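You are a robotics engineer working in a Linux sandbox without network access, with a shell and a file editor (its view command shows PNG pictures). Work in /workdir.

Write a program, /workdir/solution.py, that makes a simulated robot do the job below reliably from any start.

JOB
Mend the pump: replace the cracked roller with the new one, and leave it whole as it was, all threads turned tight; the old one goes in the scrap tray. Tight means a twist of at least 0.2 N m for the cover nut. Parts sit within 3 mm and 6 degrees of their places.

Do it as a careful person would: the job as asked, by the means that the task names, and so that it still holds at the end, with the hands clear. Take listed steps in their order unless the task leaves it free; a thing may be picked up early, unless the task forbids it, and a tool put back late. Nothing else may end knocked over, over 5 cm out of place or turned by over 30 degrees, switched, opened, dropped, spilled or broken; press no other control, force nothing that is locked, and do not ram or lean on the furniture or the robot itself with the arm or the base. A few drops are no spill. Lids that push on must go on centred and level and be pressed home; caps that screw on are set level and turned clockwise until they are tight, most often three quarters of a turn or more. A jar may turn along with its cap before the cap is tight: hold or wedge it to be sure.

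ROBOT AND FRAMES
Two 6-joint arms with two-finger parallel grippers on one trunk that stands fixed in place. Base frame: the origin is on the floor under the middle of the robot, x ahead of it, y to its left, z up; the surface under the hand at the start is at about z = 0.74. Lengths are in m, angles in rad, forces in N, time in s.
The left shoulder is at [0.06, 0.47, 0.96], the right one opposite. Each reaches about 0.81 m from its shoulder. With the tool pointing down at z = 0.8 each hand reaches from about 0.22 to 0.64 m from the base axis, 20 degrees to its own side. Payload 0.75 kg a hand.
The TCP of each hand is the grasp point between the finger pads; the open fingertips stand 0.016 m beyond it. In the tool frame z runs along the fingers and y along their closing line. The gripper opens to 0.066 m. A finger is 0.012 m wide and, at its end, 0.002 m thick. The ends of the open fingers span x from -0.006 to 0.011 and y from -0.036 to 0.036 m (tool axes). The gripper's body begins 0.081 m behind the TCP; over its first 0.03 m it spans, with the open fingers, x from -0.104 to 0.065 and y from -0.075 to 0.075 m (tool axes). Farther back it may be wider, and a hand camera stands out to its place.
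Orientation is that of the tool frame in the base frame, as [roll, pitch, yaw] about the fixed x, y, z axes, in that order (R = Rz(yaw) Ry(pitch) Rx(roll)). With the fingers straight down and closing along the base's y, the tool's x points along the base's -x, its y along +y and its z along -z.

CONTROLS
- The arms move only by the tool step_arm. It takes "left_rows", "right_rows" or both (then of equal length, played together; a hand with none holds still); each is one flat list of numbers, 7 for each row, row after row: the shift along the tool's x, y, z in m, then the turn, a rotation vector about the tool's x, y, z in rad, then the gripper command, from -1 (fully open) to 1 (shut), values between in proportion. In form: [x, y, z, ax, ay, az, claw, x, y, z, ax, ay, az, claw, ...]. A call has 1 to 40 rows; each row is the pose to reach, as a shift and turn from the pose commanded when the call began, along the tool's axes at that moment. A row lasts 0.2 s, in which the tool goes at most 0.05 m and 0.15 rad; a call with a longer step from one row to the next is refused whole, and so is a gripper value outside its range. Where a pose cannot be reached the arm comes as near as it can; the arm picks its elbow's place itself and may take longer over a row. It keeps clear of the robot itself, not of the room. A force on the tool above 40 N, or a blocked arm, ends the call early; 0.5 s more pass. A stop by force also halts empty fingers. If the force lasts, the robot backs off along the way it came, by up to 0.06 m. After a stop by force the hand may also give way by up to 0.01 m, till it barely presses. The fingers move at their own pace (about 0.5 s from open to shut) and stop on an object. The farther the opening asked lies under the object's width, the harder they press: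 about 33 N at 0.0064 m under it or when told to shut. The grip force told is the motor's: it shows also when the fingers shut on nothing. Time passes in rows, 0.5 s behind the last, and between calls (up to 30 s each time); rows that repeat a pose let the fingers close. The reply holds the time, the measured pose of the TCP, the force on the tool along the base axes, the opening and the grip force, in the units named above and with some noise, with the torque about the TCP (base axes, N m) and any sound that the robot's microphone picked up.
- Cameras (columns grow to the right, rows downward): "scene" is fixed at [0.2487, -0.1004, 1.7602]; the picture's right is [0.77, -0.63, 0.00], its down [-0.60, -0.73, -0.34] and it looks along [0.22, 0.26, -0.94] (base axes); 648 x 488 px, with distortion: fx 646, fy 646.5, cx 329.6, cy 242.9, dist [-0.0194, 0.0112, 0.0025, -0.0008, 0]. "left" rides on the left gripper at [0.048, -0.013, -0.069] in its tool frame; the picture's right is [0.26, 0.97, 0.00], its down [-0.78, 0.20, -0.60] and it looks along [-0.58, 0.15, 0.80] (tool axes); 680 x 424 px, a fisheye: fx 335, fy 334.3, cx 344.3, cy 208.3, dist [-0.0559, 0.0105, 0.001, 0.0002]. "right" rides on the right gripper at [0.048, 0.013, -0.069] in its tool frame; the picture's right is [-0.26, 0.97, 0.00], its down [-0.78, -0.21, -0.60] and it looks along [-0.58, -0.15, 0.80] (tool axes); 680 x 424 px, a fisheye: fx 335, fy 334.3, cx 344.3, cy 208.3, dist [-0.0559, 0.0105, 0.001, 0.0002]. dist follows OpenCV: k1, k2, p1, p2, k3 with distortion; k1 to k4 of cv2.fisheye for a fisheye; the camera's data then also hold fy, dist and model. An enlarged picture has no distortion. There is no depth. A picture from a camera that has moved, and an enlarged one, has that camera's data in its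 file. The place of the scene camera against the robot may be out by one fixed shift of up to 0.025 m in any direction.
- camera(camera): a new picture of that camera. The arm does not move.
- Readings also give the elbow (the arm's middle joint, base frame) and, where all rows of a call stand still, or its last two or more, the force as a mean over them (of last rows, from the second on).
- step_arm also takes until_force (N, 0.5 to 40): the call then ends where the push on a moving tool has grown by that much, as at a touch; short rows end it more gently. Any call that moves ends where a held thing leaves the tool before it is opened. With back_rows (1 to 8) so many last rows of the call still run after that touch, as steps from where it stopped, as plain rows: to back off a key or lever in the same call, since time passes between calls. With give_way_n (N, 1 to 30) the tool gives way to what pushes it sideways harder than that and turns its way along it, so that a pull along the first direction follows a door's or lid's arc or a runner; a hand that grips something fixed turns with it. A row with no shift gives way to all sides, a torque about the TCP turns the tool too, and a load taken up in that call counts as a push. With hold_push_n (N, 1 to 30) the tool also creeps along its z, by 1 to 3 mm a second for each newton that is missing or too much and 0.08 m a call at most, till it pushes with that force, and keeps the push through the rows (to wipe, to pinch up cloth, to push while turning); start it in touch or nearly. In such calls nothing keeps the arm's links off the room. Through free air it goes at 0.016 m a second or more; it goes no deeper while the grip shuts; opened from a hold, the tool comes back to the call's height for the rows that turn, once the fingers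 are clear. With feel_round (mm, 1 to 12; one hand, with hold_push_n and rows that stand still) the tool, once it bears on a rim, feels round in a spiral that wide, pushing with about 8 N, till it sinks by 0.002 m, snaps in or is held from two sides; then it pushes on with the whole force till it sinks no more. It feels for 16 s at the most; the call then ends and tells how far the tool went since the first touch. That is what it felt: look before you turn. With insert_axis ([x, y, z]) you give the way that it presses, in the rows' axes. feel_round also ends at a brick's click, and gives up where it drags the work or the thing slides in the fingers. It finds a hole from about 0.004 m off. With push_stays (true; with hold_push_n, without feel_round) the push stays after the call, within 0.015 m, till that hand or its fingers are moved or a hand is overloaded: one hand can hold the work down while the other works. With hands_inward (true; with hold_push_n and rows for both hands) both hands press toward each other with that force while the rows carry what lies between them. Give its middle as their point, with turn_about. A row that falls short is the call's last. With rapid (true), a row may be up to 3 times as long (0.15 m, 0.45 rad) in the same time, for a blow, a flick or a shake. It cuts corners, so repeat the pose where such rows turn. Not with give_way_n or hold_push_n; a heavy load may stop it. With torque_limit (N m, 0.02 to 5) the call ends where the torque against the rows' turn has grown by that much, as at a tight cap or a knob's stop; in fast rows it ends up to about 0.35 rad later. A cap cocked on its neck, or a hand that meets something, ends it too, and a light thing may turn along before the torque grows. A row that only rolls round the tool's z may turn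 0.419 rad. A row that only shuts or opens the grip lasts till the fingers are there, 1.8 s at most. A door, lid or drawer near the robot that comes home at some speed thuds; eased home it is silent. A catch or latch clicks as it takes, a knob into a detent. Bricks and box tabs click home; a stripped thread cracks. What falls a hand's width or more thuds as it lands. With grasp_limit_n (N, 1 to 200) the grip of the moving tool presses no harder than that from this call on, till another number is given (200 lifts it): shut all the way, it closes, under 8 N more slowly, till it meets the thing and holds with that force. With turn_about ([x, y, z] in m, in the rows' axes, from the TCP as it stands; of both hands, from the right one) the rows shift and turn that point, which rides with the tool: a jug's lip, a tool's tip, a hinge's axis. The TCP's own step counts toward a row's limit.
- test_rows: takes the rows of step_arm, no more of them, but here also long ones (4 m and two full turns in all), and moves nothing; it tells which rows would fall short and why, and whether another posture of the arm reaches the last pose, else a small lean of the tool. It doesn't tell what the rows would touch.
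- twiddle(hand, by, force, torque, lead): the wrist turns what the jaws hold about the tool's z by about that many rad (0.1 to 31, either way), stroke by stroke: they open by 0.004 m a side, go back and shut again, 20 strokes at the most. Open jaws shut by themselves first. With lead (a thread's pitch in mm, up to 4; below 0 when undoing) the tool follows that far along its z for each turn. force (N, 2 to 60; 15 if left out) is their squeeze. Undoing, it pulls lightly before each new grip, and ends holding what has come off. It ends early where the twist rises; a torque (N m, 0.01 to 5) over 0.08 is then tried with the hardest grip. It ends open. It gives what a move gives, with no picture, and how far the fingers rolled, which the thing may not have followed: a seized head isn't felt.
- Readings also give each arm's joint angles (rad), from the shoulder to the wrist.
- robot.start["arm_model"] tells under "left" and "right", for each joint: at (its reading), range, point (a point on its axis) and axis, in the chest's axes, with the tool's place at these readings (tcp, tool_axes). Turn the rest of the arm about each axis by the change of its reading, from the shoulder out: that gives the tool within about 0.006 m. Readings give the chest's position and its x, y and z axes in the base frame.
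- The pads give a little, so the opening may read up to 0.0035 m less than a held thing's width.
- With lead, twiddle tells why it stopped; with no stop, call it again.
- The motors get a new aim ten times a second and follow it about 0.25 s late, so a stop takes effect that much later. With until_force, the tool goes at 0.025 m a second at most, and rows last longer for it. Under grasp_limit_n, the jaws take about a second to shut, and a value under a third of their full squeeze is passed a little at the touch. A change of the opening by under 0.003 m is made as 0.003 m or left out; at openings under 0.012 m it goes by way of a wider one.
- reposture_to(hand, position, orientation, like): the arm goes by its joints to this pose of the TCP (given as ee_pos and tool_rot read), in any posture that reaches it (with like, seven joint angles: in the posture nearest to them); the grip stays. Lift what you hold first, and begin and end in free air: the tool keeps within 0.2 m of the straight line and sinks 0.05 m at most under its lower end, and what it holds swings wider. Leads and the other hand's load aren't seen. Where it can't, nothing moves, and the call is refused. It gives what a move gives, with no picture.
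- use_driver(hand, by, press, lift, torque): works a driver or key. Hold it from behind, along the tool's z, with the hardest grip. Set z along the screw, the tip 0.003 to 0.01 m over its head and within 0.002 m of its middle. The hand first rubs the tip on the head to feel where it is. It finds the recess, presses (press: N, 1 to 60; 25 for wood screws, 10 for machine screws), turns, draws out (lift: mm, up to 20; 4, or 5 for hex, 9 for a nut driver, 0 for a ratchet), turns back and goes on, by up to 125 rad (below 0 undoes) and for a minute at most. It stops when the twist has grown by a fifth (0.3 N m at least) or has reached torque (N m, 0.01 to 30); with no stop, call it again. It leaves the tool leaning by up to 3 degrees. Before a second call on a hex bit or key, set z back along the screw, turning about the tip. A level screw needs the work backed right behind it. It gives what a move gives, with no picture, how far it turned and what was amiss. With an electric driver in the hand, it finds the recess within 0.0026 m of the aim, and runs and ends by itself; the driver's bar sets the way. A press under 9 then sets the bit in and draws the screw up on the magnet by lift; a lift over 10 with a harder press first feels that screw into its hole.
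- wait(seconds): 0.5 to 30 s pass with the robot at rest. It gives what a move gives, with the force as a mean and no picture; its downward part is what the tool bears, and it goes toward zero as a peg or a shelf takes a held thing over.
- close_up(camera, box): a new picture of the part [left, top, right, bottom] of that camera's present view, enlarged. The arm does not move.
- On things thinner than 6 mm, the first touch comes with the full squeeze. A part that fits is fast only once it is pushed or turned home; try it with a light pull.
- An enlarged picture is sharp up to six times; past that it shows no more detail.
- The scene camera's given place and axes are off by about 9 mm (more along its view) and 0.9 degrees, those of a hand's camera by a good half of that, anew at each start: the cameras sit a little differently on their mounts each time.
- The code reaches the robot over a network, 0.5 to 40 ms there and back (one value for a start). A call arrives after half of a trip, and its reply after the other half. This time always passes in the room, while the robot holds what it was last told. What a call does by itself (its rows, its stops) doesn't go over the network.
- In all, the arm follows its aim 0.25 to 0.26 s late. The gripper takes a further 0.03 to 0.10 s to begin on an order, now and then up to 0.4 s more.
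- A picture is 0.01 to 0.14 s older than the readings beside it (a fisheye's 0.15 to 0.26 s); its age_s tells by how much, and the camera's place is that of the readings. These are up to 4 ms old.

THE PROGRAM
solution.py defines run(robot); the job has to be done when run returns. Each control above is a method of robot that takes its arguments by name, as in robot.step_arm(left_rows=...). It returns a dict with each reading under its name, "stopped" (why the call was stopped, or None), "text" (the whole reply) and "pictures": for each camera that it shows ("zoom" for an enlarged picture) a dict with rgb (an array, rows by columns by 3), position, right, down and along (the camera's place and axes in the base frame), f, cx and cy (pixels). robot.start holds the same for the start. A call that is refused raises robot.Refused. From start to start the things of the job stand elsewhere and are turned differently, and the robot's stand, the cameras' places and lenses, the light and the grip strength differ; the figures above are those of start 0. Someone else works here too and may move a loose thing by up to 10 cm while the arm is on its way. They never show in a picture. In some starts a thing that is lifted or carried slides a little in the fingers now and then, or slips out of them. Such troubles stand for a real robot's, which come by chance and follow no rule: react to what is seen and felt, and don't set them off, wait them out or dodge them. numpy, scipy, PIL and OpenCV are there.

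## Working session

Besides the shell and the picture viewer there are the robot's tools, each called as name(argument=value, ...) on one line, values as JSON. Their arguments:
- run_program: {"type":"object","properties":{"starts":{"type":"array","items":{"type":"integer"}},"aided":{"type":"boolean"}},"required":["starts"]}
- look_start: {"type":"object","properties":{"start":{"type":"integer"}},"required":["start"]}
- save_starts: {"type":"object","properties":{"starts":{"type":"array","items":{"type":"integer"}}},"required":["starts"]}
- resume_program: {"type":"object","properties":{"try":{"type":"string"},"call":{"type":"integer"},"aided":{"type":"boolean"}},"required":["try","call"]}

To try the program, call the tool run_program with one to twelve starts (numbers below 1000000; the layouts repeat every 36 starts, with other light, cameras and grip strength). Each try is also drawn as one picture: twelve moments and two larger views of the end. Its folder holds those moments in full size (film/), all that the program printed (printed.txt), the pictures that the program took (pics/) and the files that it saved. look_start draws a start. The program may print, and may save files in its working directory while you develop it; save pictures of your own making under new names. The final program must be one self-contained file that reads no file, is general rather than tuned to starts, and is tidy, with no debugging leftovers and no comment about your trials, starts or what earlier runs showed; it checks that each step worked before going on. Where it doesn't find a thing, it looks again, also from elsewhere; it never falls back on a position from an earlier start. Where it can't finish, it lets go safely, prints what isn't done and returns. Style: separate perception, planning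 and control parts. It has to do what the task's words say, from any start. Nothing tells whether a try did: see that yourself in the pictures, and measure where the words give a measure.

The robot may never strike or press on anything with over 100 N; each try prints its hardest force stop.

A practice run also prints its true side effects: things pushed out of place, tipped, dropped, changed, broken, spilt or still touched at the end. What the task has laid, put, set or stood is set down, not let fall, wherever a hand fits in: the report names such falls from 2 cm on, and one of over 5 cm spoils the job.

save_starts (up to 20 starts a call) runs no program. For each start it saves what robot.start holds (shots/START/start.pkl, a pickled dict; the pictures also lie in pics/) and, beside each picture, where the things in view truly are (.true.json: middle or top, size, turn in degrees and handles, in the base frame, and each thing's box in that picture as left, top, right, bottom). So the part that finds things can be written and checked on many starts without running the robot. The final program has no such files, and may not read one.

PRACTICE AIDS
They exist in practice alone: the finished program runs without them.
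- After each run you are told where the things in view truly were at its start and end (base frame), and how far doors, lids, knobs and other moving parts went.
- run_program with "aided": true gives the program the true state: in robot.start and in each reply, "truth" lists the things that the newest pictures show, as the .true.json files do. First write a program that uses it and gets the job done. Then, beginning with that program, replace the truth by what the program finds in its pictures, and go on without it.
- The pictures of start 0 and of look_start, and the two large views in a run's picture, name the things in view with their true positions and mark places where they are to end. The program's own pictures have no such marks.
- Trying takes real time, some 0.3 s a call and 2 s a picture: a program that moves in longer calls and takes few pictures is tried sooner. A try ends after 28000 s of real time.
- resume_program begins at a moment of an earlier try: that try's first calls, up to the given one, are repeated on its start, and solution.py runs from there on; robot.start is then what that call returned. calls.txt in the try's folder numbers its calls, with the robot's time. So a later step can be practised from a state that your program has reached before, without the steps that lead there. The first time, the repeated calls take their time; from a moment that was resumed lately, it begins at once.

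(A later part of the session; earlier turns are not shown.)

run_program(starts=[312,313,314,315,316,317,318,319,320,321,322,323])

```text
start 312: the program ran to its end; ended at 1245 s after 679 calls; force stops 0; side effects: none; picture: runs/054_start312/film.png
truly, at the start (base frame, m): pump drive middle [0.414, 0.143, 0.821], turned -93.0 degrees; roller middle [0.514, 0.138, 0.765], turned -13.0 degrees; roller middle [0.425, 0.121, 0.847], turned -93.0 degrees; roller plate middle [0.414, 0.143, 0.872], turned -93.0 degrees; pump cover middle [0.414, 0.143, 0.884], turned -93.0 degrees; shaft cap middle [0.414, 0.143, 0.891], turned -93.0 degrees; cover nut middle [0.418, 0.225, 0.858], turned -93.0 degrees; cover nut middle [0.409, 0.062, 0.858], turned -93.0 degrees; cracked roller middle [0.389, 0.145, 0.847], turned -93.0 degrees; scrap top [0.52, -0.049, 0.754], turned -92.0 degrees; blue kit board middle [0.427, 0.183, 0.745], turned -92.0 degrees; sample label middle [0.486, -0.235, 0.815], turned -90.0 degrees; scrap tray middle [0.52, -0.049, 0.763], turned -92.0 degrees; label feeder middle [0.521, -0.235, 0.777], turned -90.0 degrees; brown mailer left inner wall middle [0.365, -0.331, 0.741], turned to 0.0 degrees (shut 90.0, open 0.0)
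truly, at the end (base frame, m): pump drive middle [0.407, 0.142, 0.821], turned -95.0 degrees; roller middle [0.383, 0.144, 0.847], turned -171.0 degrees; roller middle [0.418, 0.12, 0.847], turned -94.0 degrees; roller middle [0.422, 0.163, 0.847], turned -94.0 degrees; roller plate middle [0.408, 0.142, 0.872], turned -94.0 degrees; pump cover middle [0.408, 0.142, 0.884], turned -95.0 degrees; shaft cap middle [0.407, 0.142, 0.891], turned -107.0 degrees; cover nut middle [0.415, 0.224, 0.858], turned 130.0 degrees; cover nut middle [0.4, 0.061, 0.858], turned 176.0 degrees; cracked roller middle [0.528, -0.056, 0.769], turned -109.0 degrees; scrap top [0.521, -0.05, 0.754], turned -92.0 degrees; brown mailer left front ear middle [0.268, -0.405, 0.741], turned to -0.0 degrees (shut 90.0, open 0.0); brown mailer left wall top middle [0.365, -0.365, 0.741], turned to 0.0 degrees (shut 90.0, open 0.0); sample label middle [0.486, -0.235, 0.815], turned -90.0 degrees; brown mailer left inner wall middle [0.365, -0.331, 0.741], turned to 0.0 degrees (shut 90.0, open 0.0); brown mailer left outer wall middle [0.365, -0.4, 0.741], turned to 0.0 degrees (shut 90.0, open 0.0)
truly, parts that move: brown mailer left inner wall turns from 90 (shut) to 0 (open) degrees: 0 at the start, 0 to 0 on the way, 0 at the end; brown mailer left front ear turns from 90 (shut) to 0 (open) degrees: -0 at the start, -0 to -0 on the way, -0 at the end; brown mailer left wall top turns from 90 (shut) to 0 (open) degrees: 0 at the start, 0 to 0 on the way, 0 at the end; brown mailer left outer wall turns from 90 (shut) to 0 (open) degrees: 0 at the start, 0 to 0 on the way, 0 at the end
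The pump is mended and closed, and the cracked roller is in the scrap tray.

start 313: the program ran to its end; ended at 1152 s after 607 calls; force stops 0; side effects: none; picture: runs/054_start313/film.png
truly, at the start (base frame, m): pump drive middle [0.362, 0.18, 0.821], turned -86.0 degrees; roller middle [0.546, 0.308, 0.765], turned 141.0 degrees; roller middle [0.376, 0.159, 0.847], turned -86.0 degrees; roller plate middle [0.362, 0.18, 0.872], turned -86.0 degrees; pump cover middle [0.362, 0.18, 0.884], turned -86.0 degrees; shaft cap middle [0.362, 0.18, 0.891], turned -86.0 degrees; cover nut middle [0.356, 0.261, 0.858], turned -86.0 degrees; cover nut middle [0.367, 0.098, 0.858], turned -86.0 degrees; cracked roller middle [0.337, 0.178, 0.847], turned -86.0 degrees; scrap top [0.529, -0.044, 0.754], turned -90.0 degrees; scrap tray middle [0.529, -0.044, 0.763], turned -90.0 degrees; blue kit board middle [0.429, 0.186, 0.745], turned -90.0 degrees; sample label middle [0.536, -0.235, 0.815], turned -90.0 degrees
truly, at the end (base frame, m): pump drive middle [0.36, 0.179, 0.821], turned -86.0 degrees; roller middle [0.336, 0.178, 0.847], turned 163.0 degrees; roller middle [0.374, 0.159, 0.847], turned -87.0 degrees; roller middle [0.371, 0.202, 0.847], turned -86.0 degrees; roller plate middle [0.361, 0.18, 0.872], turned -87.0 degrees; pump cover middle [0.361, 0.179, 0.884], turned -86.0 degrees; shaft cap middle [0.36, 0.179, 0.891], turned -97.0 degrees; cover nut middle [0.355, 0.261, 0.858], turned 162.0 degrees; cover nut middle [0.365, 0.098, 0.858], turned 79.0 degrees; cracked roller middle [0.529, -0.039, 0.769], turned -141.0 degrees; scrap top [0.529, -0.045, 0.754], turned -90.0 degrees; brown mailer left front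 ear middle [0.318, -0.405, 0.741], turned to -0.0 degrees (shut 90.0, open 0.0); brown mailer left wall top middle [0.415, -0.365, 0.741], turned to 0.0 degrees (shut 90.0, open 0.0); brown mailer left inner wall middle [0.415, -0.331, 0.741], turned to 0.0 degrees (shut 90.0, open 0.0); brown mailer left outer wall middle [0.415, -0.4, 0.741], turned to 0.0 degrees (shut 90.0, open 0.0); sample label middle [0.536, -0.235, 0.815], turned -90.0 degrees
truly, parts that move: brown mailer left front ear turns from 90 (shut) to 0 (open) degrees: -0 at the start, -0 to -0 on the way, -0 at the end; brown mailer left wall top turns from 90 (shut) to 0 (open) degrees: 0 at the start, 0 to 0 on the way, 0 at the end; brown mailer left inner wall turns from 90 (shut) to 0 (open) degrees: 0 at the start, 0 to 0 on the way, 0 at the end; brown mailer left outer wall turns from 90 (shut) to 0 (open) degrees: 0 at the start, 0 to 0 on the way, 0 at the end; brown mailer front wall turns from 90 (shut) to 0 (open) degrees: 0 at the start, 0 to 0 on the way, 0 at the end
The pump is mended and closed, and the cracked roller is in the scrap tray.

start 314: the program ran to its end; ended at 1237 s after 676 calls; force stops 0; side effects: none; picture: runs/054_start314/film.png
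truly, at the start (base frame, m): pump drive middle [0.358, 0.18, 0.821], turned -98.0 degrees; roller middle [0.475, 0.187, 0.765], turned 34.0 degrees; roller middle [0.367, 0.157, 0.847], turned -98.0 degrees; roller middle [0.373, 0.2, 0.847], turned -98.0 degrees; roller plate middle [0.358, 0.18, 0.872], turned -98.0 degrees; pump cover middle [0.358, 0.18, 0.884], turned -98.0 degrees; shaft cap middle [0.358, 0.18, 0.891], turned -98.0 degrees; cover nut middle [0.369, 0.261, 0.858], turned -98.0 degrees; cover nut middle [0.347, 0.099, 0.858], turned -98.0 degrees; cracked roller middle [0.333, 0.183, 0.847], turned -98.0 degrees; scrap top [0.46, -0.053, 0.754], turned -92.0 degrees; blue kit board middle [0.37, 0.181, 0.745], turned -92.0 degrees; scrap tray middle [0.46, -0.053, 0.763], turned -92.0 degrees; sample label middle [0.436, -0.235, 0.815], turned -90.0 degrees; label feeder middle [0.471, -0.235, 0.777], turned -90.0 degrees
truly, at the end (base frame, m): pump drive middle [0.355, 0.179, 0.821], turned -99.0 degrees; roller middle [0.331, 0.183, 0.847], turned 59.0 degrees; roller middle [0.364, 0.156, 0.847], turned -99.0 degrees; roller middle [0.371, 0.199, 0.847], turned -99.0 degrees; roller plate middle [0.355, 0.179, 0.872], turned -99.0 degrees; pump cover middle [0.355, 0.179, 0.884], turned -98.0 degrees; shaft cap middle [0.355, 0.179, 0.891], turned -109.0 degrees; cover nut middle [0.368, 0.26, 0.858], turned -136.0 degrees; cover nut middle [0.342, 0.098, 0.858], turned 92.0 degrees; cracked roller middle [0.457, -0.044, 0.769], turned -140.0 degrees; scrap top [0.46, -0.053, 0.754], turned -92.0 degrees; sample label middle [0.436, -0.235, 0.815], turned -90.0 degrees; brown mailer left wall top middle [0.315, -0.365, 0.741],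 turned to 0.0 degrees (shut 90.0, open 0.0); brown mailer left inner wall middle [0.315, -0.331, 0.741], turned to 0.0 degrees (shut 90.0, open 0.0); brown mailer left outer wall middle [0.315, -0.4, 0.741], turned to 0.0 degrees (shut 90.0, open 0.0); brown mailer left front ear middle [0.218, -0.405, 0.741], turned to -0.0 degrees (shut 90.0, open 0.0)
truly, parts that move: brown mailer left wall top turns from 90 (shut) to 0 (open) degrees: 0 at the start, 0 to 0 on the way, 0 at the end; brown mailer left inner wall turns from 90 (shut) to 0 (open) degrees: 0 at the start, 0 to 0 on the way, 0 at the end; brown mailer left outer wall turns from 90 (shut) to 0 (open) degrees: 0 at the start, 0 to 0 on the way, 0 at the end; brown mailer left front ear turns from 90 (shut) to 0 (open) degrees: -0 at the start, -0 to -0 on the way, -0 at the end
The pump is mended and closed, and the cracked roller is in the scrap tray.

start 315: the program ran to its end; ended at 1605 s after 1017 calls; force stops 0; side effects: none; picture: runs/054_start315/film.png
truly, at the start (base frame, m): pump drive middle [0.382, 0.079, 0.821], turned -60.0 degrees; roller middle [0.32, 0.286, 0.765], turned 3.0 degrees; roller middle [0.382, 0.104, 0.847], turned -60.0 degrees; roller plate middle [0.382, 0.079, 0.872], turned -60.0 degrees; pump cover middle [0.382, 0.079, 0.884], turned -60.0 degrees; shaft cap middle [0.382, 0.079, 0.891], turned -60.0 degrees; cover nut middle [0.342, 0.15, 0.858], turned -60.0 degrees; cover nut middle [0.423, 0.008, 0.858], turned -60.0 degrees; cracked roller middle [0.36, 0.067, 0.847], turned -60.0 degrees; scrap top [0.521, -0.124, 0.754], turned -88.0 degrees; blue kit board middle [0.415, 0.103, 0.745], turned -88.0 degrees; sample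 label middle [0.486, -0.285, 0.815], turned -90.0 degrees; scrap tray middle [0.521, -0.124, 0.763], turned -88.0 degrees; label feeder middle [0.521, -0.285, 0.777], turned -90.0 degrees; brown mailer left inner wall middle [0.365, -0.381, 0.741], turned to 0.0 degrees (shut 90.0, open 0.0)
truly, at the end (base frame, m): pump drive middle [0.364, 0.084, 0.821], turned -68.0 degrees; roller middle [0.341, 0.074, 0.847], turned 60.0 degrees; roller middle [0.384, 0.068, 0.847], turned -68.0 degrees; roller middle [0.367, 0.108, 0.847], turned -67.0 degrees; roller plate middle [0.365, 0.083, 0.872], turned -68.0 degrees; pump cover middle [0.365, 0.083, 0.884], turned -68.0 degrees; shaft cap middle [0.364, 0.084, 0.891], turned -22.0 degrees; cover nut middle [0.333, 0.159, 0.858], turned 74.0 degrees; cover nut middle [0.395, 0.008, 0.858], turned -115.0 degrees; cracked roller middle [0.527, -0.123, 0.769], turned -41.0 degrees; scrap top [0.521, -0.124, 0.754], turned -88.0 degrees; sample label middle [0.486, -0.285, 0.815], turned -90.0 degrees; brown mailer left inner wall middle [0.365, -0.381, 0.741], turned to 0.0 degrees (shut 90.0, open 0.0); brown mailer left wall top middle [0.365, -0.415, 0.741], turned to 0.0 degrees (shut 90.0, open 0.0); brown mailer left front ear middle [0.268, -0.455, 0.741], turned to -0.0 degrees (shut 90.0, open 0.0); brown mailer left outer wall middle [0.365, -0.45, 0.741], turned to 0.0 degrees (shut 90.0, open 0.0)
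truly, parts that move: brown mailer left inner wall turns from 90 (shut) to 0 (open) degrees: 0 at the start, 0 to 0 on the way, 0 at the end; brown mailer left wall top turns from 90 (shut) to 0 (open) degrees: 0 at the start, 0 to 0 on the way, 0 at the end; brown mailer left front ear turns from 90 (shut) to 0 (open) degrees: -0 at the start, -0 to -0 on the way, -0 at the end; brown mailer left outer wall turns from 90 (shut) to 0 (open) degrees: 0 at the start, 0 to 0 on the way, 0 at the end; brown mailer left lid wing turns from 90 (shut) to 0 (open) degrees: 0 at the start, 0 to 0 on the way, 0 at the end; brown mailer front wall turns from 90 (shut) to 0 (open) degrees: 0 at the start, 0 to 0 on the way, 0 at the end
The pump is mended and closed, and the cracked roller is in the scrap tray.

start 316: the program ran to its end; ended at 1382 s after 871 calls; force stops 0; side effects: none; picture: runs/054_start316/film.png
truly, at the start (base frame, m): pump drive middle [0.503, 0.145, 0.821], turned -46.0 degrees; roller middle [0.494, 0.387, 0.765], turned -138.0 degrees; roller middle [0.497, 0.169, 0.847], turned -46.0 degrees; roller plate middle [0.503, 0.145, 0.872], turned -46.0 degrees; pump cover middle [0.503, 0.145, 0.884], turned -46.0 degrees; shaft cap middle [0.503, 0.145, 0.891], turned -46.0 degrees; cover nut middle [0.446, 0.204, 0.858], turned -46.0 degrees; cover nut middle [0.561, 0.086, 0.858], turned -46.0 degrees; cracked roller middle [0.485, 0.128, 0.847], turned -46.0 degrees; scrap top [0.605, -0.046, 0.754], turned -88.0 degrees; blue kit board middle [0.497, 0.18, 0.745], turned -88.0 degrees; sample label middle [0.536, -0.235, 0.815], turned -90.0 degrees; scrap tray middle [0.605, -0.046, 0.763], turned -88.0 degrees
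truly, at the end (base frame, m): pump drive middle [0.49, 0.17, 0.821], turned -40.0 degrees; roller middle [0.474, 0.151, 0.847], turned -76.0 degrees; roller middle [0.514, 0.166, 0.847], turned -40.0 degrees; roller middle [0.481, 0.193, 0.847], turned -39.0 degrees; roller plate middle [0.49, 0.17, 0.872], turned -39.0 degrees; pump cover middle [0.49, 0.17, 0.884], turned -39.0 degrees; shaft cap middle [0.49, 0.17, 0.891], turned -39.0 degrees; cover nut middle [0.426, 0.222, 0.858], turned 131.0 degrees; cover nut middle [0.553, 0.118, 0.858], turned -95.0 degrees; cracked roller middle [0.606, -0.025, 0.769], turned -173.0 degrees; scrap top [0.605, -0.046, 0.754], turned -88.0 degrees; brown mailer left front ear middle [0.318, -0.405, 0.741], turned to -0.0 degrees (shut 90.0, open 0.0); brown mailer left wall top middle [0.415, -0.365, 0.741], turned to 0.0 degrees (shut 90.0, open 0.0); brown mailer left inner wall middle [0.415, -0.331, 0.741], turned to 0.0 degrees (shut 90.0, open 0.0); brown mailer left outer wall middle [0.415, -0.4, 0.741], turned to 0.0 degrees (shut 90.0, open 0.0); sample label middle [0.536, -0.235, 0.815], turned -90.0 degrees
truly, parts that move: brown mailer left front ear turns from 90 (shut) to 0 (open) degrees: -0 at the start, -0 to -0 on the way, -0 at the end; brown mailer left wall top turns from 90 (shut) to 0 (open) degrees: 0 at the start, 0 to 0 on the way, 0 at the end; brown mailer left inner wall turns from 90 (shut) to 0 (open) degrees: 0 at the start, 0 to 0 on the way, 0 at the end; brown mailer left outer wall turns from 90 (shut) to 0 (open) degrees: 0 at the start, 0 to 0 on the way, 0 at the end
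The pump is mended and closed, and the cracked roller is in the scrap tray.

start 317: the program ran to its end; ended at 1333 s after 767 calls; force stops 0; side effects: none; picture: runs/054_start317/film.png
truly, at the start (base frame, m): pump drive middle [0.411, 0.033, 0.821], turned -114.0 degrees; roller middle [0.28, 0.18, 0.765], turned -140.0 degrees; roller middle [0.414, 0.008, 0.847], turned -114.0 degrees; roller plate middle [0.411, 0.033, 0.872], turned -114.0 degrees; pump cover middle [0.411, 0.033, 0.884], turned -114.0 degrees; shaft cap middle [0.411, 0.033, 0.891], turned -114.0 degrees; cover nut middle [0.445, 0.108, 0.858], turned -114.0 degrees; cover nut middle [0.378, -0.042, 0.858], turned -114.0 degrees; cracked roller middle [0.389, 0.043, 0.847], turned -114.0 degrees; scrap top [0.471, -0.158, 0.754], turned -92.0 degrees; scrap tray middle [0.471, -0.158, 0.763], turned -92.0 degrees; sample label middle [0.436, -0.335, 0.815], turned -90.0 degrees; blue kit board middle [0.381, 0.076, 0.745], turned -92.0 degrees; label feeder middle [0.471, -0.335, 0.777], turned -90.0 degrees
truly, at the end (base frame, m): pump drive middle [0.389, 0.036, 0.821], turned -126.0 degrees; roller middle [0.369, 0.051, 0.847], turned -124.0 degrees; roller middle [0.387, 0.011, 0.847], turned -126.0 degrees; roller middle [0.412, 0.046, 0.847], turned -126.0 degrees; roller plate middle [0.389, 0.036, 0.872], turned -126.0 degrees; pump cover middle [0.389, 0.035, 0.884], turned -126.0 degrees; shaft cap middle [0.389, 0.036, 0.891], turned -118.0 degrees; cover nut middle [0.437, 0.102, 0.858], turned 175.0 degrees; cover nut middle [0.34, -0.03, 0.858], turned 149.0 degrees; cracked roller middle [0.471, -0.16, 0.769], turned 124.0 degrees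; scrap top [0.472, -0.158, 0.754], turned -92.0 degrees; sample label middle [0.436, -0.335, 0.815], turned -90.0 degrees; brown mailer left inner wall middle [0.315, -0.431, 0.741], turned to 0.0 degrees (shut 90.0, open 0.0); label feeder middle [0.471, -0.335, 0.777], turned -90.0 degrees; brown mailer left wall top middle [0.315, -0.465, 0.741], turned to 0.0 degrees (shut 90.0, open 0.0); brown mailer left outer wall middle [0.315, -0.5, 0.741], turned to 0.0 degrees (shut 90.0, open 0.0)
truly, parts that move: brown mailer left inner wall turns from 90 (shut) to 0 (open) degrees: 0 at the start, 0 to 0 on the way, 0 at the end; brown mailer left wall top turns from 90 (shut) to 0 (open) degrees: 0 at the start, 0 to 0 on the way, 0 at the end; brown mailer left outer wall turns from 90 (shut) to 0 (open) degrees: 0 at the start, 0 to 0 on the way, 0 at the end
The pump is mended and closed, and the cracked roller is in the scrap tray.

start 318: the program ran to its end; ended at 1190 s after 664 calls; force stops 0; side effects: none; picture: runs/054_start318/film.png
truly, at the start (base frame, m): pump drive middle [0.51, 0.286, 0.821], turned -76.0 degrees; roller middle [0.376, 0.204, 0.765], turned -33.0 degrees; roller middle [0.528, 0.268, 0.847], turned -76.0 degrees; roller middle [0.517, 0.31, 0.847], turned -76.0 degrees; roller plate middle [0.51, 0.286, 0.872], turned -76.0 degrees; pump cover middle [0.51, 0.286, 0.884], turned -76.0 degrees; shaft cap middle [0.51, 0.286, 0.891], turned -76.0 degrees; cover nut middle [0.49, 0.365, 0.858], turned -76.0 degrees; cover nut middle [0.53, 0.206, 0.858], turned -76.0 degrees; cracked roller middle [0.486, 0.28, 0.847], turned -76.0 degrees; scrap top [0.493, 0.041, 0.754], turned -18.0 degrees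; sample label middle [0.486, -0.185, 0.815], turned -90.0 degrees; scrap tray middle [0.493, 0.041, 0.763], turned -18.0 degrees; label feeder middle [0.521, -0.185, 0.777], turned -90.0 degrees; blue kit board middle [0.466, 0.215, 0.745], turned -85.0 degrees; brown mailer left inner wall middle [0.365, -0.281, 0.741], turned to 0.0 degrees (shut 90.0, open 0.0)
truly, at the end (base frame, m): pump drive middle [0.508, 0.285, 0.821], turned -76.0 degrees; roller middle [0.484, 0.279, 0.847], turned 22.0 degrees; roller middle [0.526, 0.267, 0.847], turned -76.0 degrees; roller middle [0.515, 0.309, 0.847], turned -76.0 degrees; roller plate middle [0.509, 0.285, 0.872], turned -76.0 degrees; pump cover middle [0.509, 0.285, 0.884], turned -76.0 degrees; shaft cap middle [0.508, 0.285, 0.891], turned -134.0 degrees; cover nut middle [0.488, 0.365, 0.858], turned -43.0 degrees; cover nut middle [0.528, 0.206, 0.858], turned 89.0 degrees; cracked roller middle [0.484, 0.054, 0.769], turned -135.0 degrees; scrap top [0.493, 0.041, 0.754], turned -18.0 degrees; brown mailer left front ear middle [0.268, -0.355, 0.741], turned to -0.0 degrees (shut 90.0, open 0.0); brown mailer left outer wall middle [0.365, -0.35, 0.741], turned to 0.0 degrees (shut 90.0, open 0.0); brown mailer left wall top middle [0.365, -0.315, 0.741], turned to 0.0 degrees (shut 90.0, open 0.0); brown mailer left inner wall middle [0.365, -0.281, 0.741], turned to 0.0 degrees (shut 90.0, open 0.0); sample label middle [0.486, -0.185, 0.815], turned -90.0 degrees
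truly, parts that move: brown mailer left inner wall turns from 90 (shut) to 0 (open) degrees: 0 at the start, 0 to 0 on the way, 0 at the end; brown mailer left front ear turns from 90 (shut) to 0 (open) degrees: -0 at the start, -0 to -0 on the way, -0 at the end; brown mailer left outer wall turns from 90 (shut) to 0 (open) degrees: 0 at the start, 0 to 0 on the way, 0 at the end; brown mailer left wall top turns from 90 (shut) to 0 (open) degrees: 0 at the start, 0 to 0 on the way, 0 at the end
The pump is mended and closed, and the cracked roller is in the scrap tray.

start 319: the program ran to its end; ended at 1325 s after 770 calls; force stops 0; side effects: none; picture: runs/054_start319/film.png
truly, at the start (base frame, m): pump drive middle [0.402, 0.034, 0.821], turned -127.0 degrees; roller middle [0.264, 0.285, 0.765], turned -9.0 degrees; roller middle [0.399, 0.01, 0.847], turned -127.0 degrees; roller middle [0.425, 0.044, 0.847], turned -127.0 degrees; roller plate middle [0.402, 0.034, 0.872], turned -127.0 degrees; pump cover middle [0.402, 0.034, 0.884], turned -127.0 degrees; shaft cap middle [0.402, 0.034, 0.891], turned -127.0 degrees; cover nut middle [0.451, 0.1, 0.858], turned -127.0 degrees; cover nut middle [0.352, -0.031, 0.858], turned -127.0 degrees; cracked roller middle [0.382, 0.049, 0.847], turned -127.0 degrees; scrap top [0.475, -0.155, 0.754], turned -86.0 degrees; blue kit board middle [0.36, 0.068, 0.745], turned -86.0 degrees; scrap tray middle [0.475, -0.155, 0.763], turned -86.0 degrees; sample label middle [0.436, -0.335, 0.815], turned -90.0 degrees; label feeder middle [0.471, -0.335, 0.777], turned -90.0 degrees
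truly, at the end (base frame, m): pump drive middle [0.396, 0.037, 0.821], turned -128.0 degrees; roller middle [0.377, 0.053, 0.847], turned 5.0 degrees; roller middle [0.393, 0.013, 0.847], turned -128.0 degrees; roller middle [0.42, 0.047, 0.847], turned -128.0 degrees; roller plate middle [0.397, 0.037, 0.872], turned -128.0 degrees; pump cover middle [0.397, 0.037, 0.884], turned -128.0 degrees; shaft cap middle [0.396, 0.037, 0.891], turned -126.0 degrees; cover nut middle [0.447, 0.102, 0.858], turned 101.0 degrees; cover nut middle [0.346, -0.027, 0.858], turned 86.0 degrees; cracked roller middle [0.477, -0.155, 0.769], turned 135.0 degrees; scrap top [0.475, -0.156, 0.754], turned -86.0 degrees; sample label middle [0.436, -0.335, 0.815], turned -90.0 degrees; brown mailer left inner wall middle [0.315, -0.431, 0.741], turned to 0.0 degrees (shut 90.0, open 0.0); label feeder middle [0.471, -0.335, 0.777], turned -90.0 degrees; brown mailer left wall top middle [0.315, -0.465, 0.741], turned to 0.0 degrees (shut 90.0, open 0.0); brown mailer left outer wall middle [0.315, -0.5, 0.741], turned to 0.0 degrees (shut 90.0, open 0.0)
truly, parts that move: brown mailer left inner wall turns from 90 (shut) to 0 (open) degrees: 0 at the start, 0 to 0 on the way, 0 at the end; brown mailer left wall top turns from 90 (shut) to 0 (open) degrees: 0 at the start, 0 to 0 on the way, 0 at the end; brown mailer left outer wall turns from 90 (shut) to 0 (open) degrees: 0 at the start, 0 to 0 on the way, 0 at the end
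The pump is mended and closed, and the cracked roller is in the scrap tray.

start 320: the program ran to its end; ended at 1253 s after 671 calls; force stops 0; side effects: none; picture: runs/054_start320/film.png
truly, at the start (base frame, m): pump drive middle [0.461, 0.22, 0.821], turned -90.0 degrees; roller middle [0.39, 0.041, 0.765], turned -65.0 degrees; roller middle [0.474, 0.199, 0.847], turned -90.0 degrees; roller plate middle [0.461, 0.22, 0.872], turned -90.0 degrees; pump cover middle [0.461, 0.22, 0.884], turned -90.0 degrees; shaft cap middle [0.461, 0.22, 0.891], turned -90.0 degrees; cover nut middle [0.462, 0.302, 0.858], turned -90.0 degrees; cover nut middle [0.461, 0.138, 0.858], turned -90.0 degrees; cracked roller middle [0.436, 0.221, 0.847], turned -90.0 degrees; scrap top [0.459, -0.038, 0.754], turned 13.0 degrees; scrap tray middle [0.459, -0.038, 0.763], turned 13.0 degrees; blue kit board middle [0.415, 0.128, 0.745], turned -82.0 degrees; sample label middle [0.436, -0.285, 0.815], turned -90.0 degrees; label feeder middle [0.471, -0.285, 0.777], turned -90.0 degrees
truly, at the end (base frame, m): pump drive middle [0.459, 0.22, 0.821], turned -90.0 degrees; roller middle [0.434, 0.221, 0.847], turned -13.0 degrees; roller middle [0.472, 0.199, 0.847], turned -90.0 degrees; roller middle [0.471, 0.242, 0.847], turned -90.0 degrees; roller plate middle [0.459, 0.22, 0.872], turned -90.0 degrees; pump cover middle [0.46, 0.219, 0.884], turned -90.0 degrees; shaft cap middle [0.459, 0.22, 0.891], turned -74.0 degrees; cover nut middle [0.459, 0.302, 0.858], turned -170.0 degrees; cover nut middle [0.459, 0.138, 0.858], turned 72.0 degrees; cracked roller middle [0.445, -0.034, 0.769], turned -143.0 degrees; scrap top [0.459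, -0.038, 0.754], turned 13.0 degrees; sample label middle [0.436, -0.285, 0.815], turned -90.0 degrees; brown mailer left inner wall middle [0.315, -0.381, 0.741], turned to 0.0 degrees (shut 90.0, open 0.0); brown mailer left wall top middle [0.315, -0.415, 0.741], turned to 0.0 degrees (shut 90.0, open 0.0); brown mailer left outer wall middle [0.315, -0.45, 0.741], turned to 0.0 degrees (shut 90.0, open 0.0); label feeder middle [0.471, -0.285, 0.777], turned -90.0 degrees
truly, parts that move: brown mailer left inner wall turns from 90 (shut) to 0 (open) degrees: 0 at the start, 0 to 0 on the way, 0 at the end; brown mailer left wall top turns from 90 (shut) to 0 (open) degrees: 0 at the start, 0 to 0 on the way, 0 at the end; brown mailer left outer wall turns from 90 (shut) to 0 (open) degrees: 0 at the start, 0 to 0 on the way, 0 at the end; brown mailer left front ear turns from 90 (shut) to 0 (open) degrees: -0 at the start, -0 to -0 on the way, -0 at the end
The pump is mended and closed, and the cracked roller is in the scrap tray.

start 321: the program ran to its end; ended at 1115 s after 592 calls; force stops 0; side effects: none; picture: runs/054_start321/film.png
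truly, at the start (base frame, m): pump drive middle [0.384, 0.177, 0.821], turned -91.0 degrees; roller middle [0.412, 0.511, 0.765], turned 38.0 degrees; roller middle [0.396, 0.155, 0.847], turned -91.0 degrees; roller middle [0.397, 0.198, 0.847], turned -91.0 degrees; roller plate middle [0.384, 0.177, 0.872], turned -91.0 degrees; pump cover middle [0.384, 0.177, 0.884], turned -91.0 degrees; shaft cap middle [0.384, 0.177, 0.891], turned -91.0 degrees; cover nut middle [0.385, 0.259, 0.858], turned -91.0 degrees; cover nut middle [0.383, 0.095, 0.858], turned -91.0 degrees; cracked roller middle [0.359, 0.177, 0.847], turned -91.0 degrees; scrap top [0.569, 0.225, 0.754], turned -157.0 degrees; brown mailer middle [0.415, -0.44, 0.741], turned -90.0 degrees; brown mailer front wall middle [0.317, -0.44, 0.741], turned to 0.0 degrees (shut 90.0, open 0.0); brown mailer right outer wall middle [0.415, -0.58, 0.741], turned to 0.0 degrees (shut 90.0, open 0.0); brown mailer back wall middle [0.513, -0.44, 0.741], turned to -0.0 degrees (shut 90.0, open 0.0); brown mailer right front ear middle [0.318, -0.575, 0.741], turned to -0.0 degrees (shut 90.0, open 0.0)
truly, at the end (base frame, m): pump drive middle [0.381, 0.177, 0.821], turned -91.0 degrees; roller middle [0.356, 0.177, 0.847], turned 31.0 degrees; roller middle [0.393, 0.155, 0.847], turned -91.0 degrees; roller middle [0.393, 0.198, 0.847], turned -91.0 degrees; roller plate middle [0.381, 0.177, 0.872], turned -91.0 degrees; pump cover middle [0.382, 0.177, 0.884], turned -91.0 degrees; shaft cap middle [0.381, 0.177, 0.891], turned -98.0 degrees; cover nut middle [0.382, 0.259, 0.858], turned 35.0 degrees; cover nut middle [0.379, 0.095, 0.858], turned 163.0 degrees; cracked roller middle [0.574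, 0.22, 0.769], turned -116.0 degrees; scrap top [0.573, 0.221, 0.754], turned -153.0 degrees; brown mailer left front ear middle [0.318, -0.305, 0.741], turned to -0.0 degrees (shut 90.0, open 0.0); brown mailer front wall middle [0.317, -0.44, 0.741], turned to 0.0 degrees (shut 90.0, open 0.0); brown mailer left outer wall middle [0.415, -0.3, 0.741], turned to 0.0 degrees (shut 90.0, open 0.0); brown mailer middle [0.415, -0.44, 0.741], turned -90.0 degrees; brown mailer left wall top middle [0.415, -0.265, 0.741], turned to 0.0 degrees (shut 90.0, open 0.0)
truly, parts that move: brown mailer front wall turns from 90 (shut) to 0 (open) degrees: 0 at the start, 0 to 0 on the way, 0 at the end; brown mailer right outer wall turns from 90 (shut) to 0 (open) degrees: 0 at the start, 0 to 0 on the way, 0 at the end; brown mailer back wall turns from 90 (shut) to 0 (open) degrees: -0 at the start, -0 to -0 on the way, -0 at the end; brown mailer right front ear turns from 90 (shut) to 0 (open) degrees: -0 at the start, -0 to -0 on the way, -0 at the end; brown mailer left front ear turns from 90 (shut) to 0 (open) degrees: -0 at the start, -0 to -0 on the way, -0 at the end; brown mailer left outer wall turns from 90 (shut) to 0 (open) degrees: 0 at the start, 0 to 0 on the way, 0 at the end; brown mailer left wall top turns from 90 (shut) to 0 (open) degrees: 0 at the start, 0 to 0 on the way, 0 at the end
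The pump is mended and closed, and the cracked roller is in the scrap tray.

start 322: the program ran to its end; ended at 1133 s after 579 calls; force stops 0; side effects: none; picture: runs/054_start322/film.png
truly, at the start (base frame, m): pump drive middle [0.359, 0.118, 0.821], turned -76.0 degrees; roller middle [0.506, 0.119, 0.765], turned -100.0 degrees; roller middle [0.376, 0.1, 0.847], turned -76.0 degrees; roller middle [0.366, 0.142, 0.847], turned -76.0 degrees; roller plate middle [0.359, 0.118, 0.872], turned -76.0 degrees; pump cover middle [0.359, 0.118, 0.884], turned -76.0 degrees; shaft cap middle [0.359, 0.118, 0.891], turned -76.0 degrees; cover nut middle [0.34, 0.197, 0.858], turned -76.0 degrees; cover nut middle [0.378, 0.038, 0.858], turned -76.0 degrees; cracked roller middle [0.335, 0.112, 0.847], turned -76.0 degrees; scrap top [0.521, -0.064, 0.754], turned -90.0 degrees; blue kit board middle [0.421, 0.166, 0.745], turned -90.0 degrees; scrap tray middle [0.521, -0.064, 0.763], turned -90.0 degrees; sample label middle [0.536, -0.235, 0.815], turned -90.0 degrees; brown mailer left inner wall middle [0.415, -0.331, 0.741], turned to 0.0 degrees (shut 90.0, open 0.0)
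truly, at the end (base frame, m): pump drive middle [0.357, 0.117, 0.821], turned -77.0 degrees; roller middle [0.333, 0.111, 0.847], turned -49.0 degrees; roller middle [0.374, 0.099, 0.847], turned -77.0 degrees; roller middle [0.364, 0.141, 0.847], turned -77.0 degrees; roller plate middle [0.358, 0.117, 0.872], turned -77.0 degrees; pump cover middle [0.358, 0.116, 0.884], turned -77.0 degrees; shaft cap middle [0.357, 0.117, 0.891], turned -110.0 degrees; cover nut middle [0.339, 0.197, 0.858], turned 91.0 degrees; cover nut middle [0.376, 0.037, 0.858], turned -133.0 degrees; cracked roller middle [0.531, -0.058, 0.769], turned -141.0 degrees; scrap top [0.521, -0.064, 0.754], turned -90.0 degrees; brown mailer left front ear middle [0.318, -0.405, 0.741], turned to -0.0 degrees (shut 90.0, open 0.0); brown mailer left wall top middle [0.415, -0.365, 0.741], turned to 0.0 degrees (shut 90.0, open 0.0); brown mailer left inner wall middle [0.415, -0.331, 0.741], turned to 0.0 degrees (shut 90.0, open 0.0); brown mailer left outer wall middle [0.415, -0.4, 0.741], turned to 0.0 degrees (shut 90.0, open 0.0); sample label middle [0.536, -0.235, 0.815], turned -90.0 degrees
truly, parts that move: brown mailer left inner wall turns from 90 (shut) to 0 (open) degrees: 0 at the start, 0 to 0 on the way, 0 at the end; brown mailer left front ear turns from 90 (shut) to 0 (open) degrees: -0 at the start, -0 to -0 on the way, -0 at the end; brown mailer left wall top turns from 90 (shut) to 0 (open) degrees: 0 at the start, 0 to 0 on the way, 0 at the end; brown mailer left outer wall turns from 90 (shut) to 0 (open) degrees: 0 at the start, 0 to 0 on the way, 0 at the end
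The pump is mended and closed, and the cracked roller is in the scrap tray.

start 323: the program ran to its end; ended at 1428 s after 829 calls; force stops 0; side effects: none; picture: runs/054_start323/film.png
truly, at the start (base frame, m): pump drive middle [0.429, 0.073, 0.821], turned -69.0 degrees; roller middle [0.574, 0.094, 0.765], turned -23.0 degrees; roller middle [0.433, 0.098, 0.847], turned -69.0 degrees; roller plate middle [0.429, 0.073, 0.872], turned -69.0 degrees; pump cover middle [0.429, 0.073, 0.884], turned -69.0 degrees; shaft cap middle [0.429, 0.073, 0.891], turned -69.0 degrees; cover nut middle [0.4, 0.15, 0.858], turned -69.0 degrees; cover nut middle [0.458, -0.004, 0.858], turned -69.0 degrees; cracked roller middle [0.405, 0.064, 0.847], turned -69.0 degrees; scrap top [0.543, -0.119, 0.754], turned -93.0 degrees; blue kit board middle [0.454, 0.116, 0.745], turned -93.0 degrees; sample label middle [0.536, -0.285, 0.815], turned -90.0 degrees; scrap tray middle [0.543, -0.119, 0.763], turned -93.0 degrees
truly, at the end (base frame, m): pump drive middle [0.44, 0.097, 0.821], turned -65.0 degrees; roller middle [0.418, 0.087, 0.847], turned 62.0 degrees; roller middle [0.461, 0.083, 0.847], turned -65.0 degrees; roller middle [0.443, 0.122, 0.847], turned -65.0 degrees; roller plate middle [0.44, 0.098, 0.872], turned -65.0 degrees; pump cover middle [0.44, 0.098, 0.884], turned -65.0 degrees; shaft cap middle [0.44, 0.097, 0.891], turned -4.0 degrees; cover nut middle [0.406, 0.172, 0.858], turned -72.0 degrees; cover nut middle [0.475, 0.023, 0.858], turned -135.0 degrees; cracked roller middle [0.547, -0.118, 0.769], turned -54.0 degrees; scrap top [0.543, -0.119, 0.754], turned -93.0 degrees; brown mailer left front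 ear middle [0.318, -0.455, 0.741], turned to -0.0 degrees (shut 90.0, open 0.0); brown mailer left inner wall middle [0.415, -0.381, 0.741], turned to 0.0 degrees (shut 90.0, open 0.0); brown mailer left wall top middle [0.415, -0.415, 0.741], turned to 0.0 degrees (shut 90.0, open 0.0); sample label middle [0.536, -0.285, 0.815], turned -90.0 degrees; brown mailer left outer wall middle [0.415, -0.45, 0.741], turned to 0.0 degrees (shut 90.0, open 0.0)
truly, parts that move: brown mailer left front ear turns from 90 (shut) to 0 (open) degrees: -0 at the start, -0 to -0 on the way, -0 at the end; brown mailer left inner wall turns from 90 (shut) to 0 (open) degrees: 0 at the start, 0 to 0 on the way, 0 at the end; brown mailer left wall top turns from 90 (shut) to 0 (open) degrees: 0 at the start, 0 to 0 on the way, 0 at the end; brown mailer left outer wall turns from 90 (shut) to 0 (open) degrees: 0 at the start, 0 to 0 on the way, 0 at the end
The pump is mended and closed, and the cracked roller is in the scrap tray.
```

```bash
cd /workdir; grep -v step_arm runs/054_start315/calls.txt | awk '{printf "%s:%d ", $1, $2}' | fold -w 200; echo; tail -2 runs/054_start315/calls.txt
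```

```text
4:6 6:11 8:15 10:20 12:26 16:32 23:38 34:48 39:53 46:59 56:69 59:71 69:81 84:115 90:139 94:162 99:186 108:213 115:239 120:245 125:250 139:271 144:278 148:282 153:306 160:331 165:354 168:376 174:401 17
9:407 186:413 199:433 203:439 207:442 222:464 226:469 230:473 244:494 249:501 255:506 271:530 274:536 278:540 283:544 304:573 309:586 311:591 313:595 315:599 319:606 323:609 337:627 346:640 352:652 36
2:662 370:670 374:676 378:679 380:681 391:694 396:701 398:703 401:707 405:711 409:717 411:719 425:738 440:757 455:777 471:799 492:825 508:847 517:861 520:863 529:872 538:882 542:888 544:889 566:916 58
0:934 594:952 615:976 630:995 650:1017 658:1029 661:1033 666:1038 669:1042 673:1048 675:1049 685:1061 690:1068 694:1075 698:1079 701:1083 705:1089 707:1091 720:1107 725:1113 727:1115 735:1123 742:1130
 746:1135 748:1138 756:1147 761:1154 763:1156 767:1160 770:1163 774:1168 776:1171 790:1184 799:1212 802:1233 807:1257 813:1280 818:1288 826:1295 833:1302 837:1309 839:1311 852:1324 859:1351 871:1382 8
77:1406 888:1431 959:1523 964:1529 965:1529 1015:1598 
1016 1600.4 s step_arm
1017 1604.7 s step_arm
```

View /workdir/runs/054_start315/film.png

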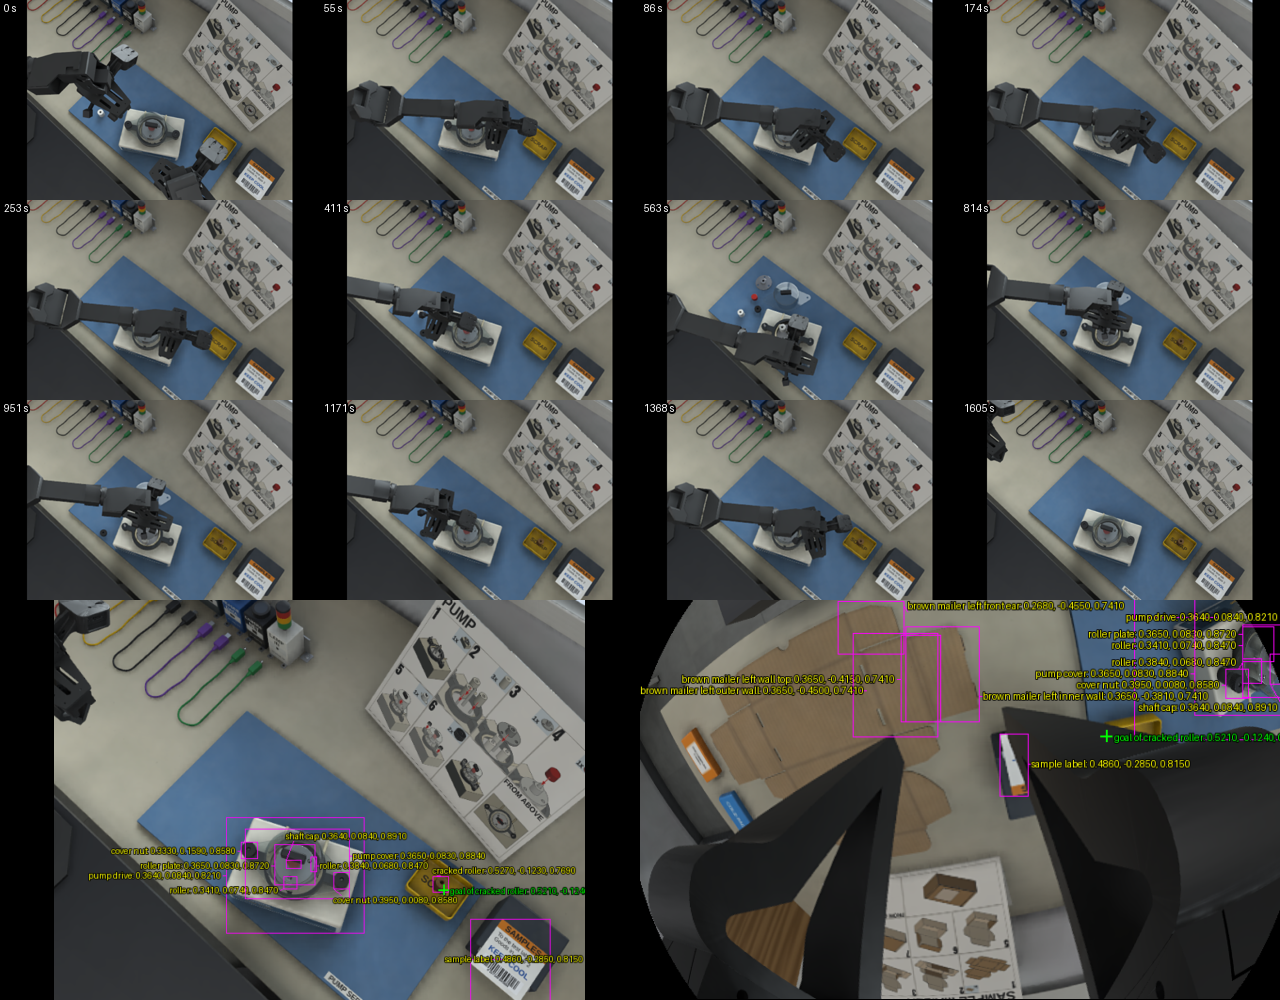

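```bash
cd /workdir && cmp solution.py final_052.py && echo "same as tested build" && python3 -m py_compile solution.py && wc -l solution.py && grep -nE "open\(|pickle|truth|imwrite|\.save\(|json" solution.py | head; echo "--- prints"; grep -n "print(" solution.py; echo "--- comments on trials"; grep -niE "start [0-9]|trial|earlier run|debug|todo" solution.py | head; echo "--- imports"; grep -nE "^(import|from) " solution.py; ls runs | tail -3
```

```text
same as tested build
2168 solution.py
--- prints
2159:                print(f"Could not {name}: {reason}. Not done: {'; '.join(name for name, _ in steps[number:])}.")
2163:            print("The pump is mended and closed, and the cracked roller is in the scrap tray.")
--- comments on trials
--- imports
7:import math
8:from dataclasses import dataclass, field, replace
9:from functools import cache, partial
11:import cv2
12:import numpy as np
13:from scipy import ndimage
14:from scipy.spatial import ConvexHull
15:from scipy.spatial.transform import Rotation
054_start321
054_start322
054_start323
```

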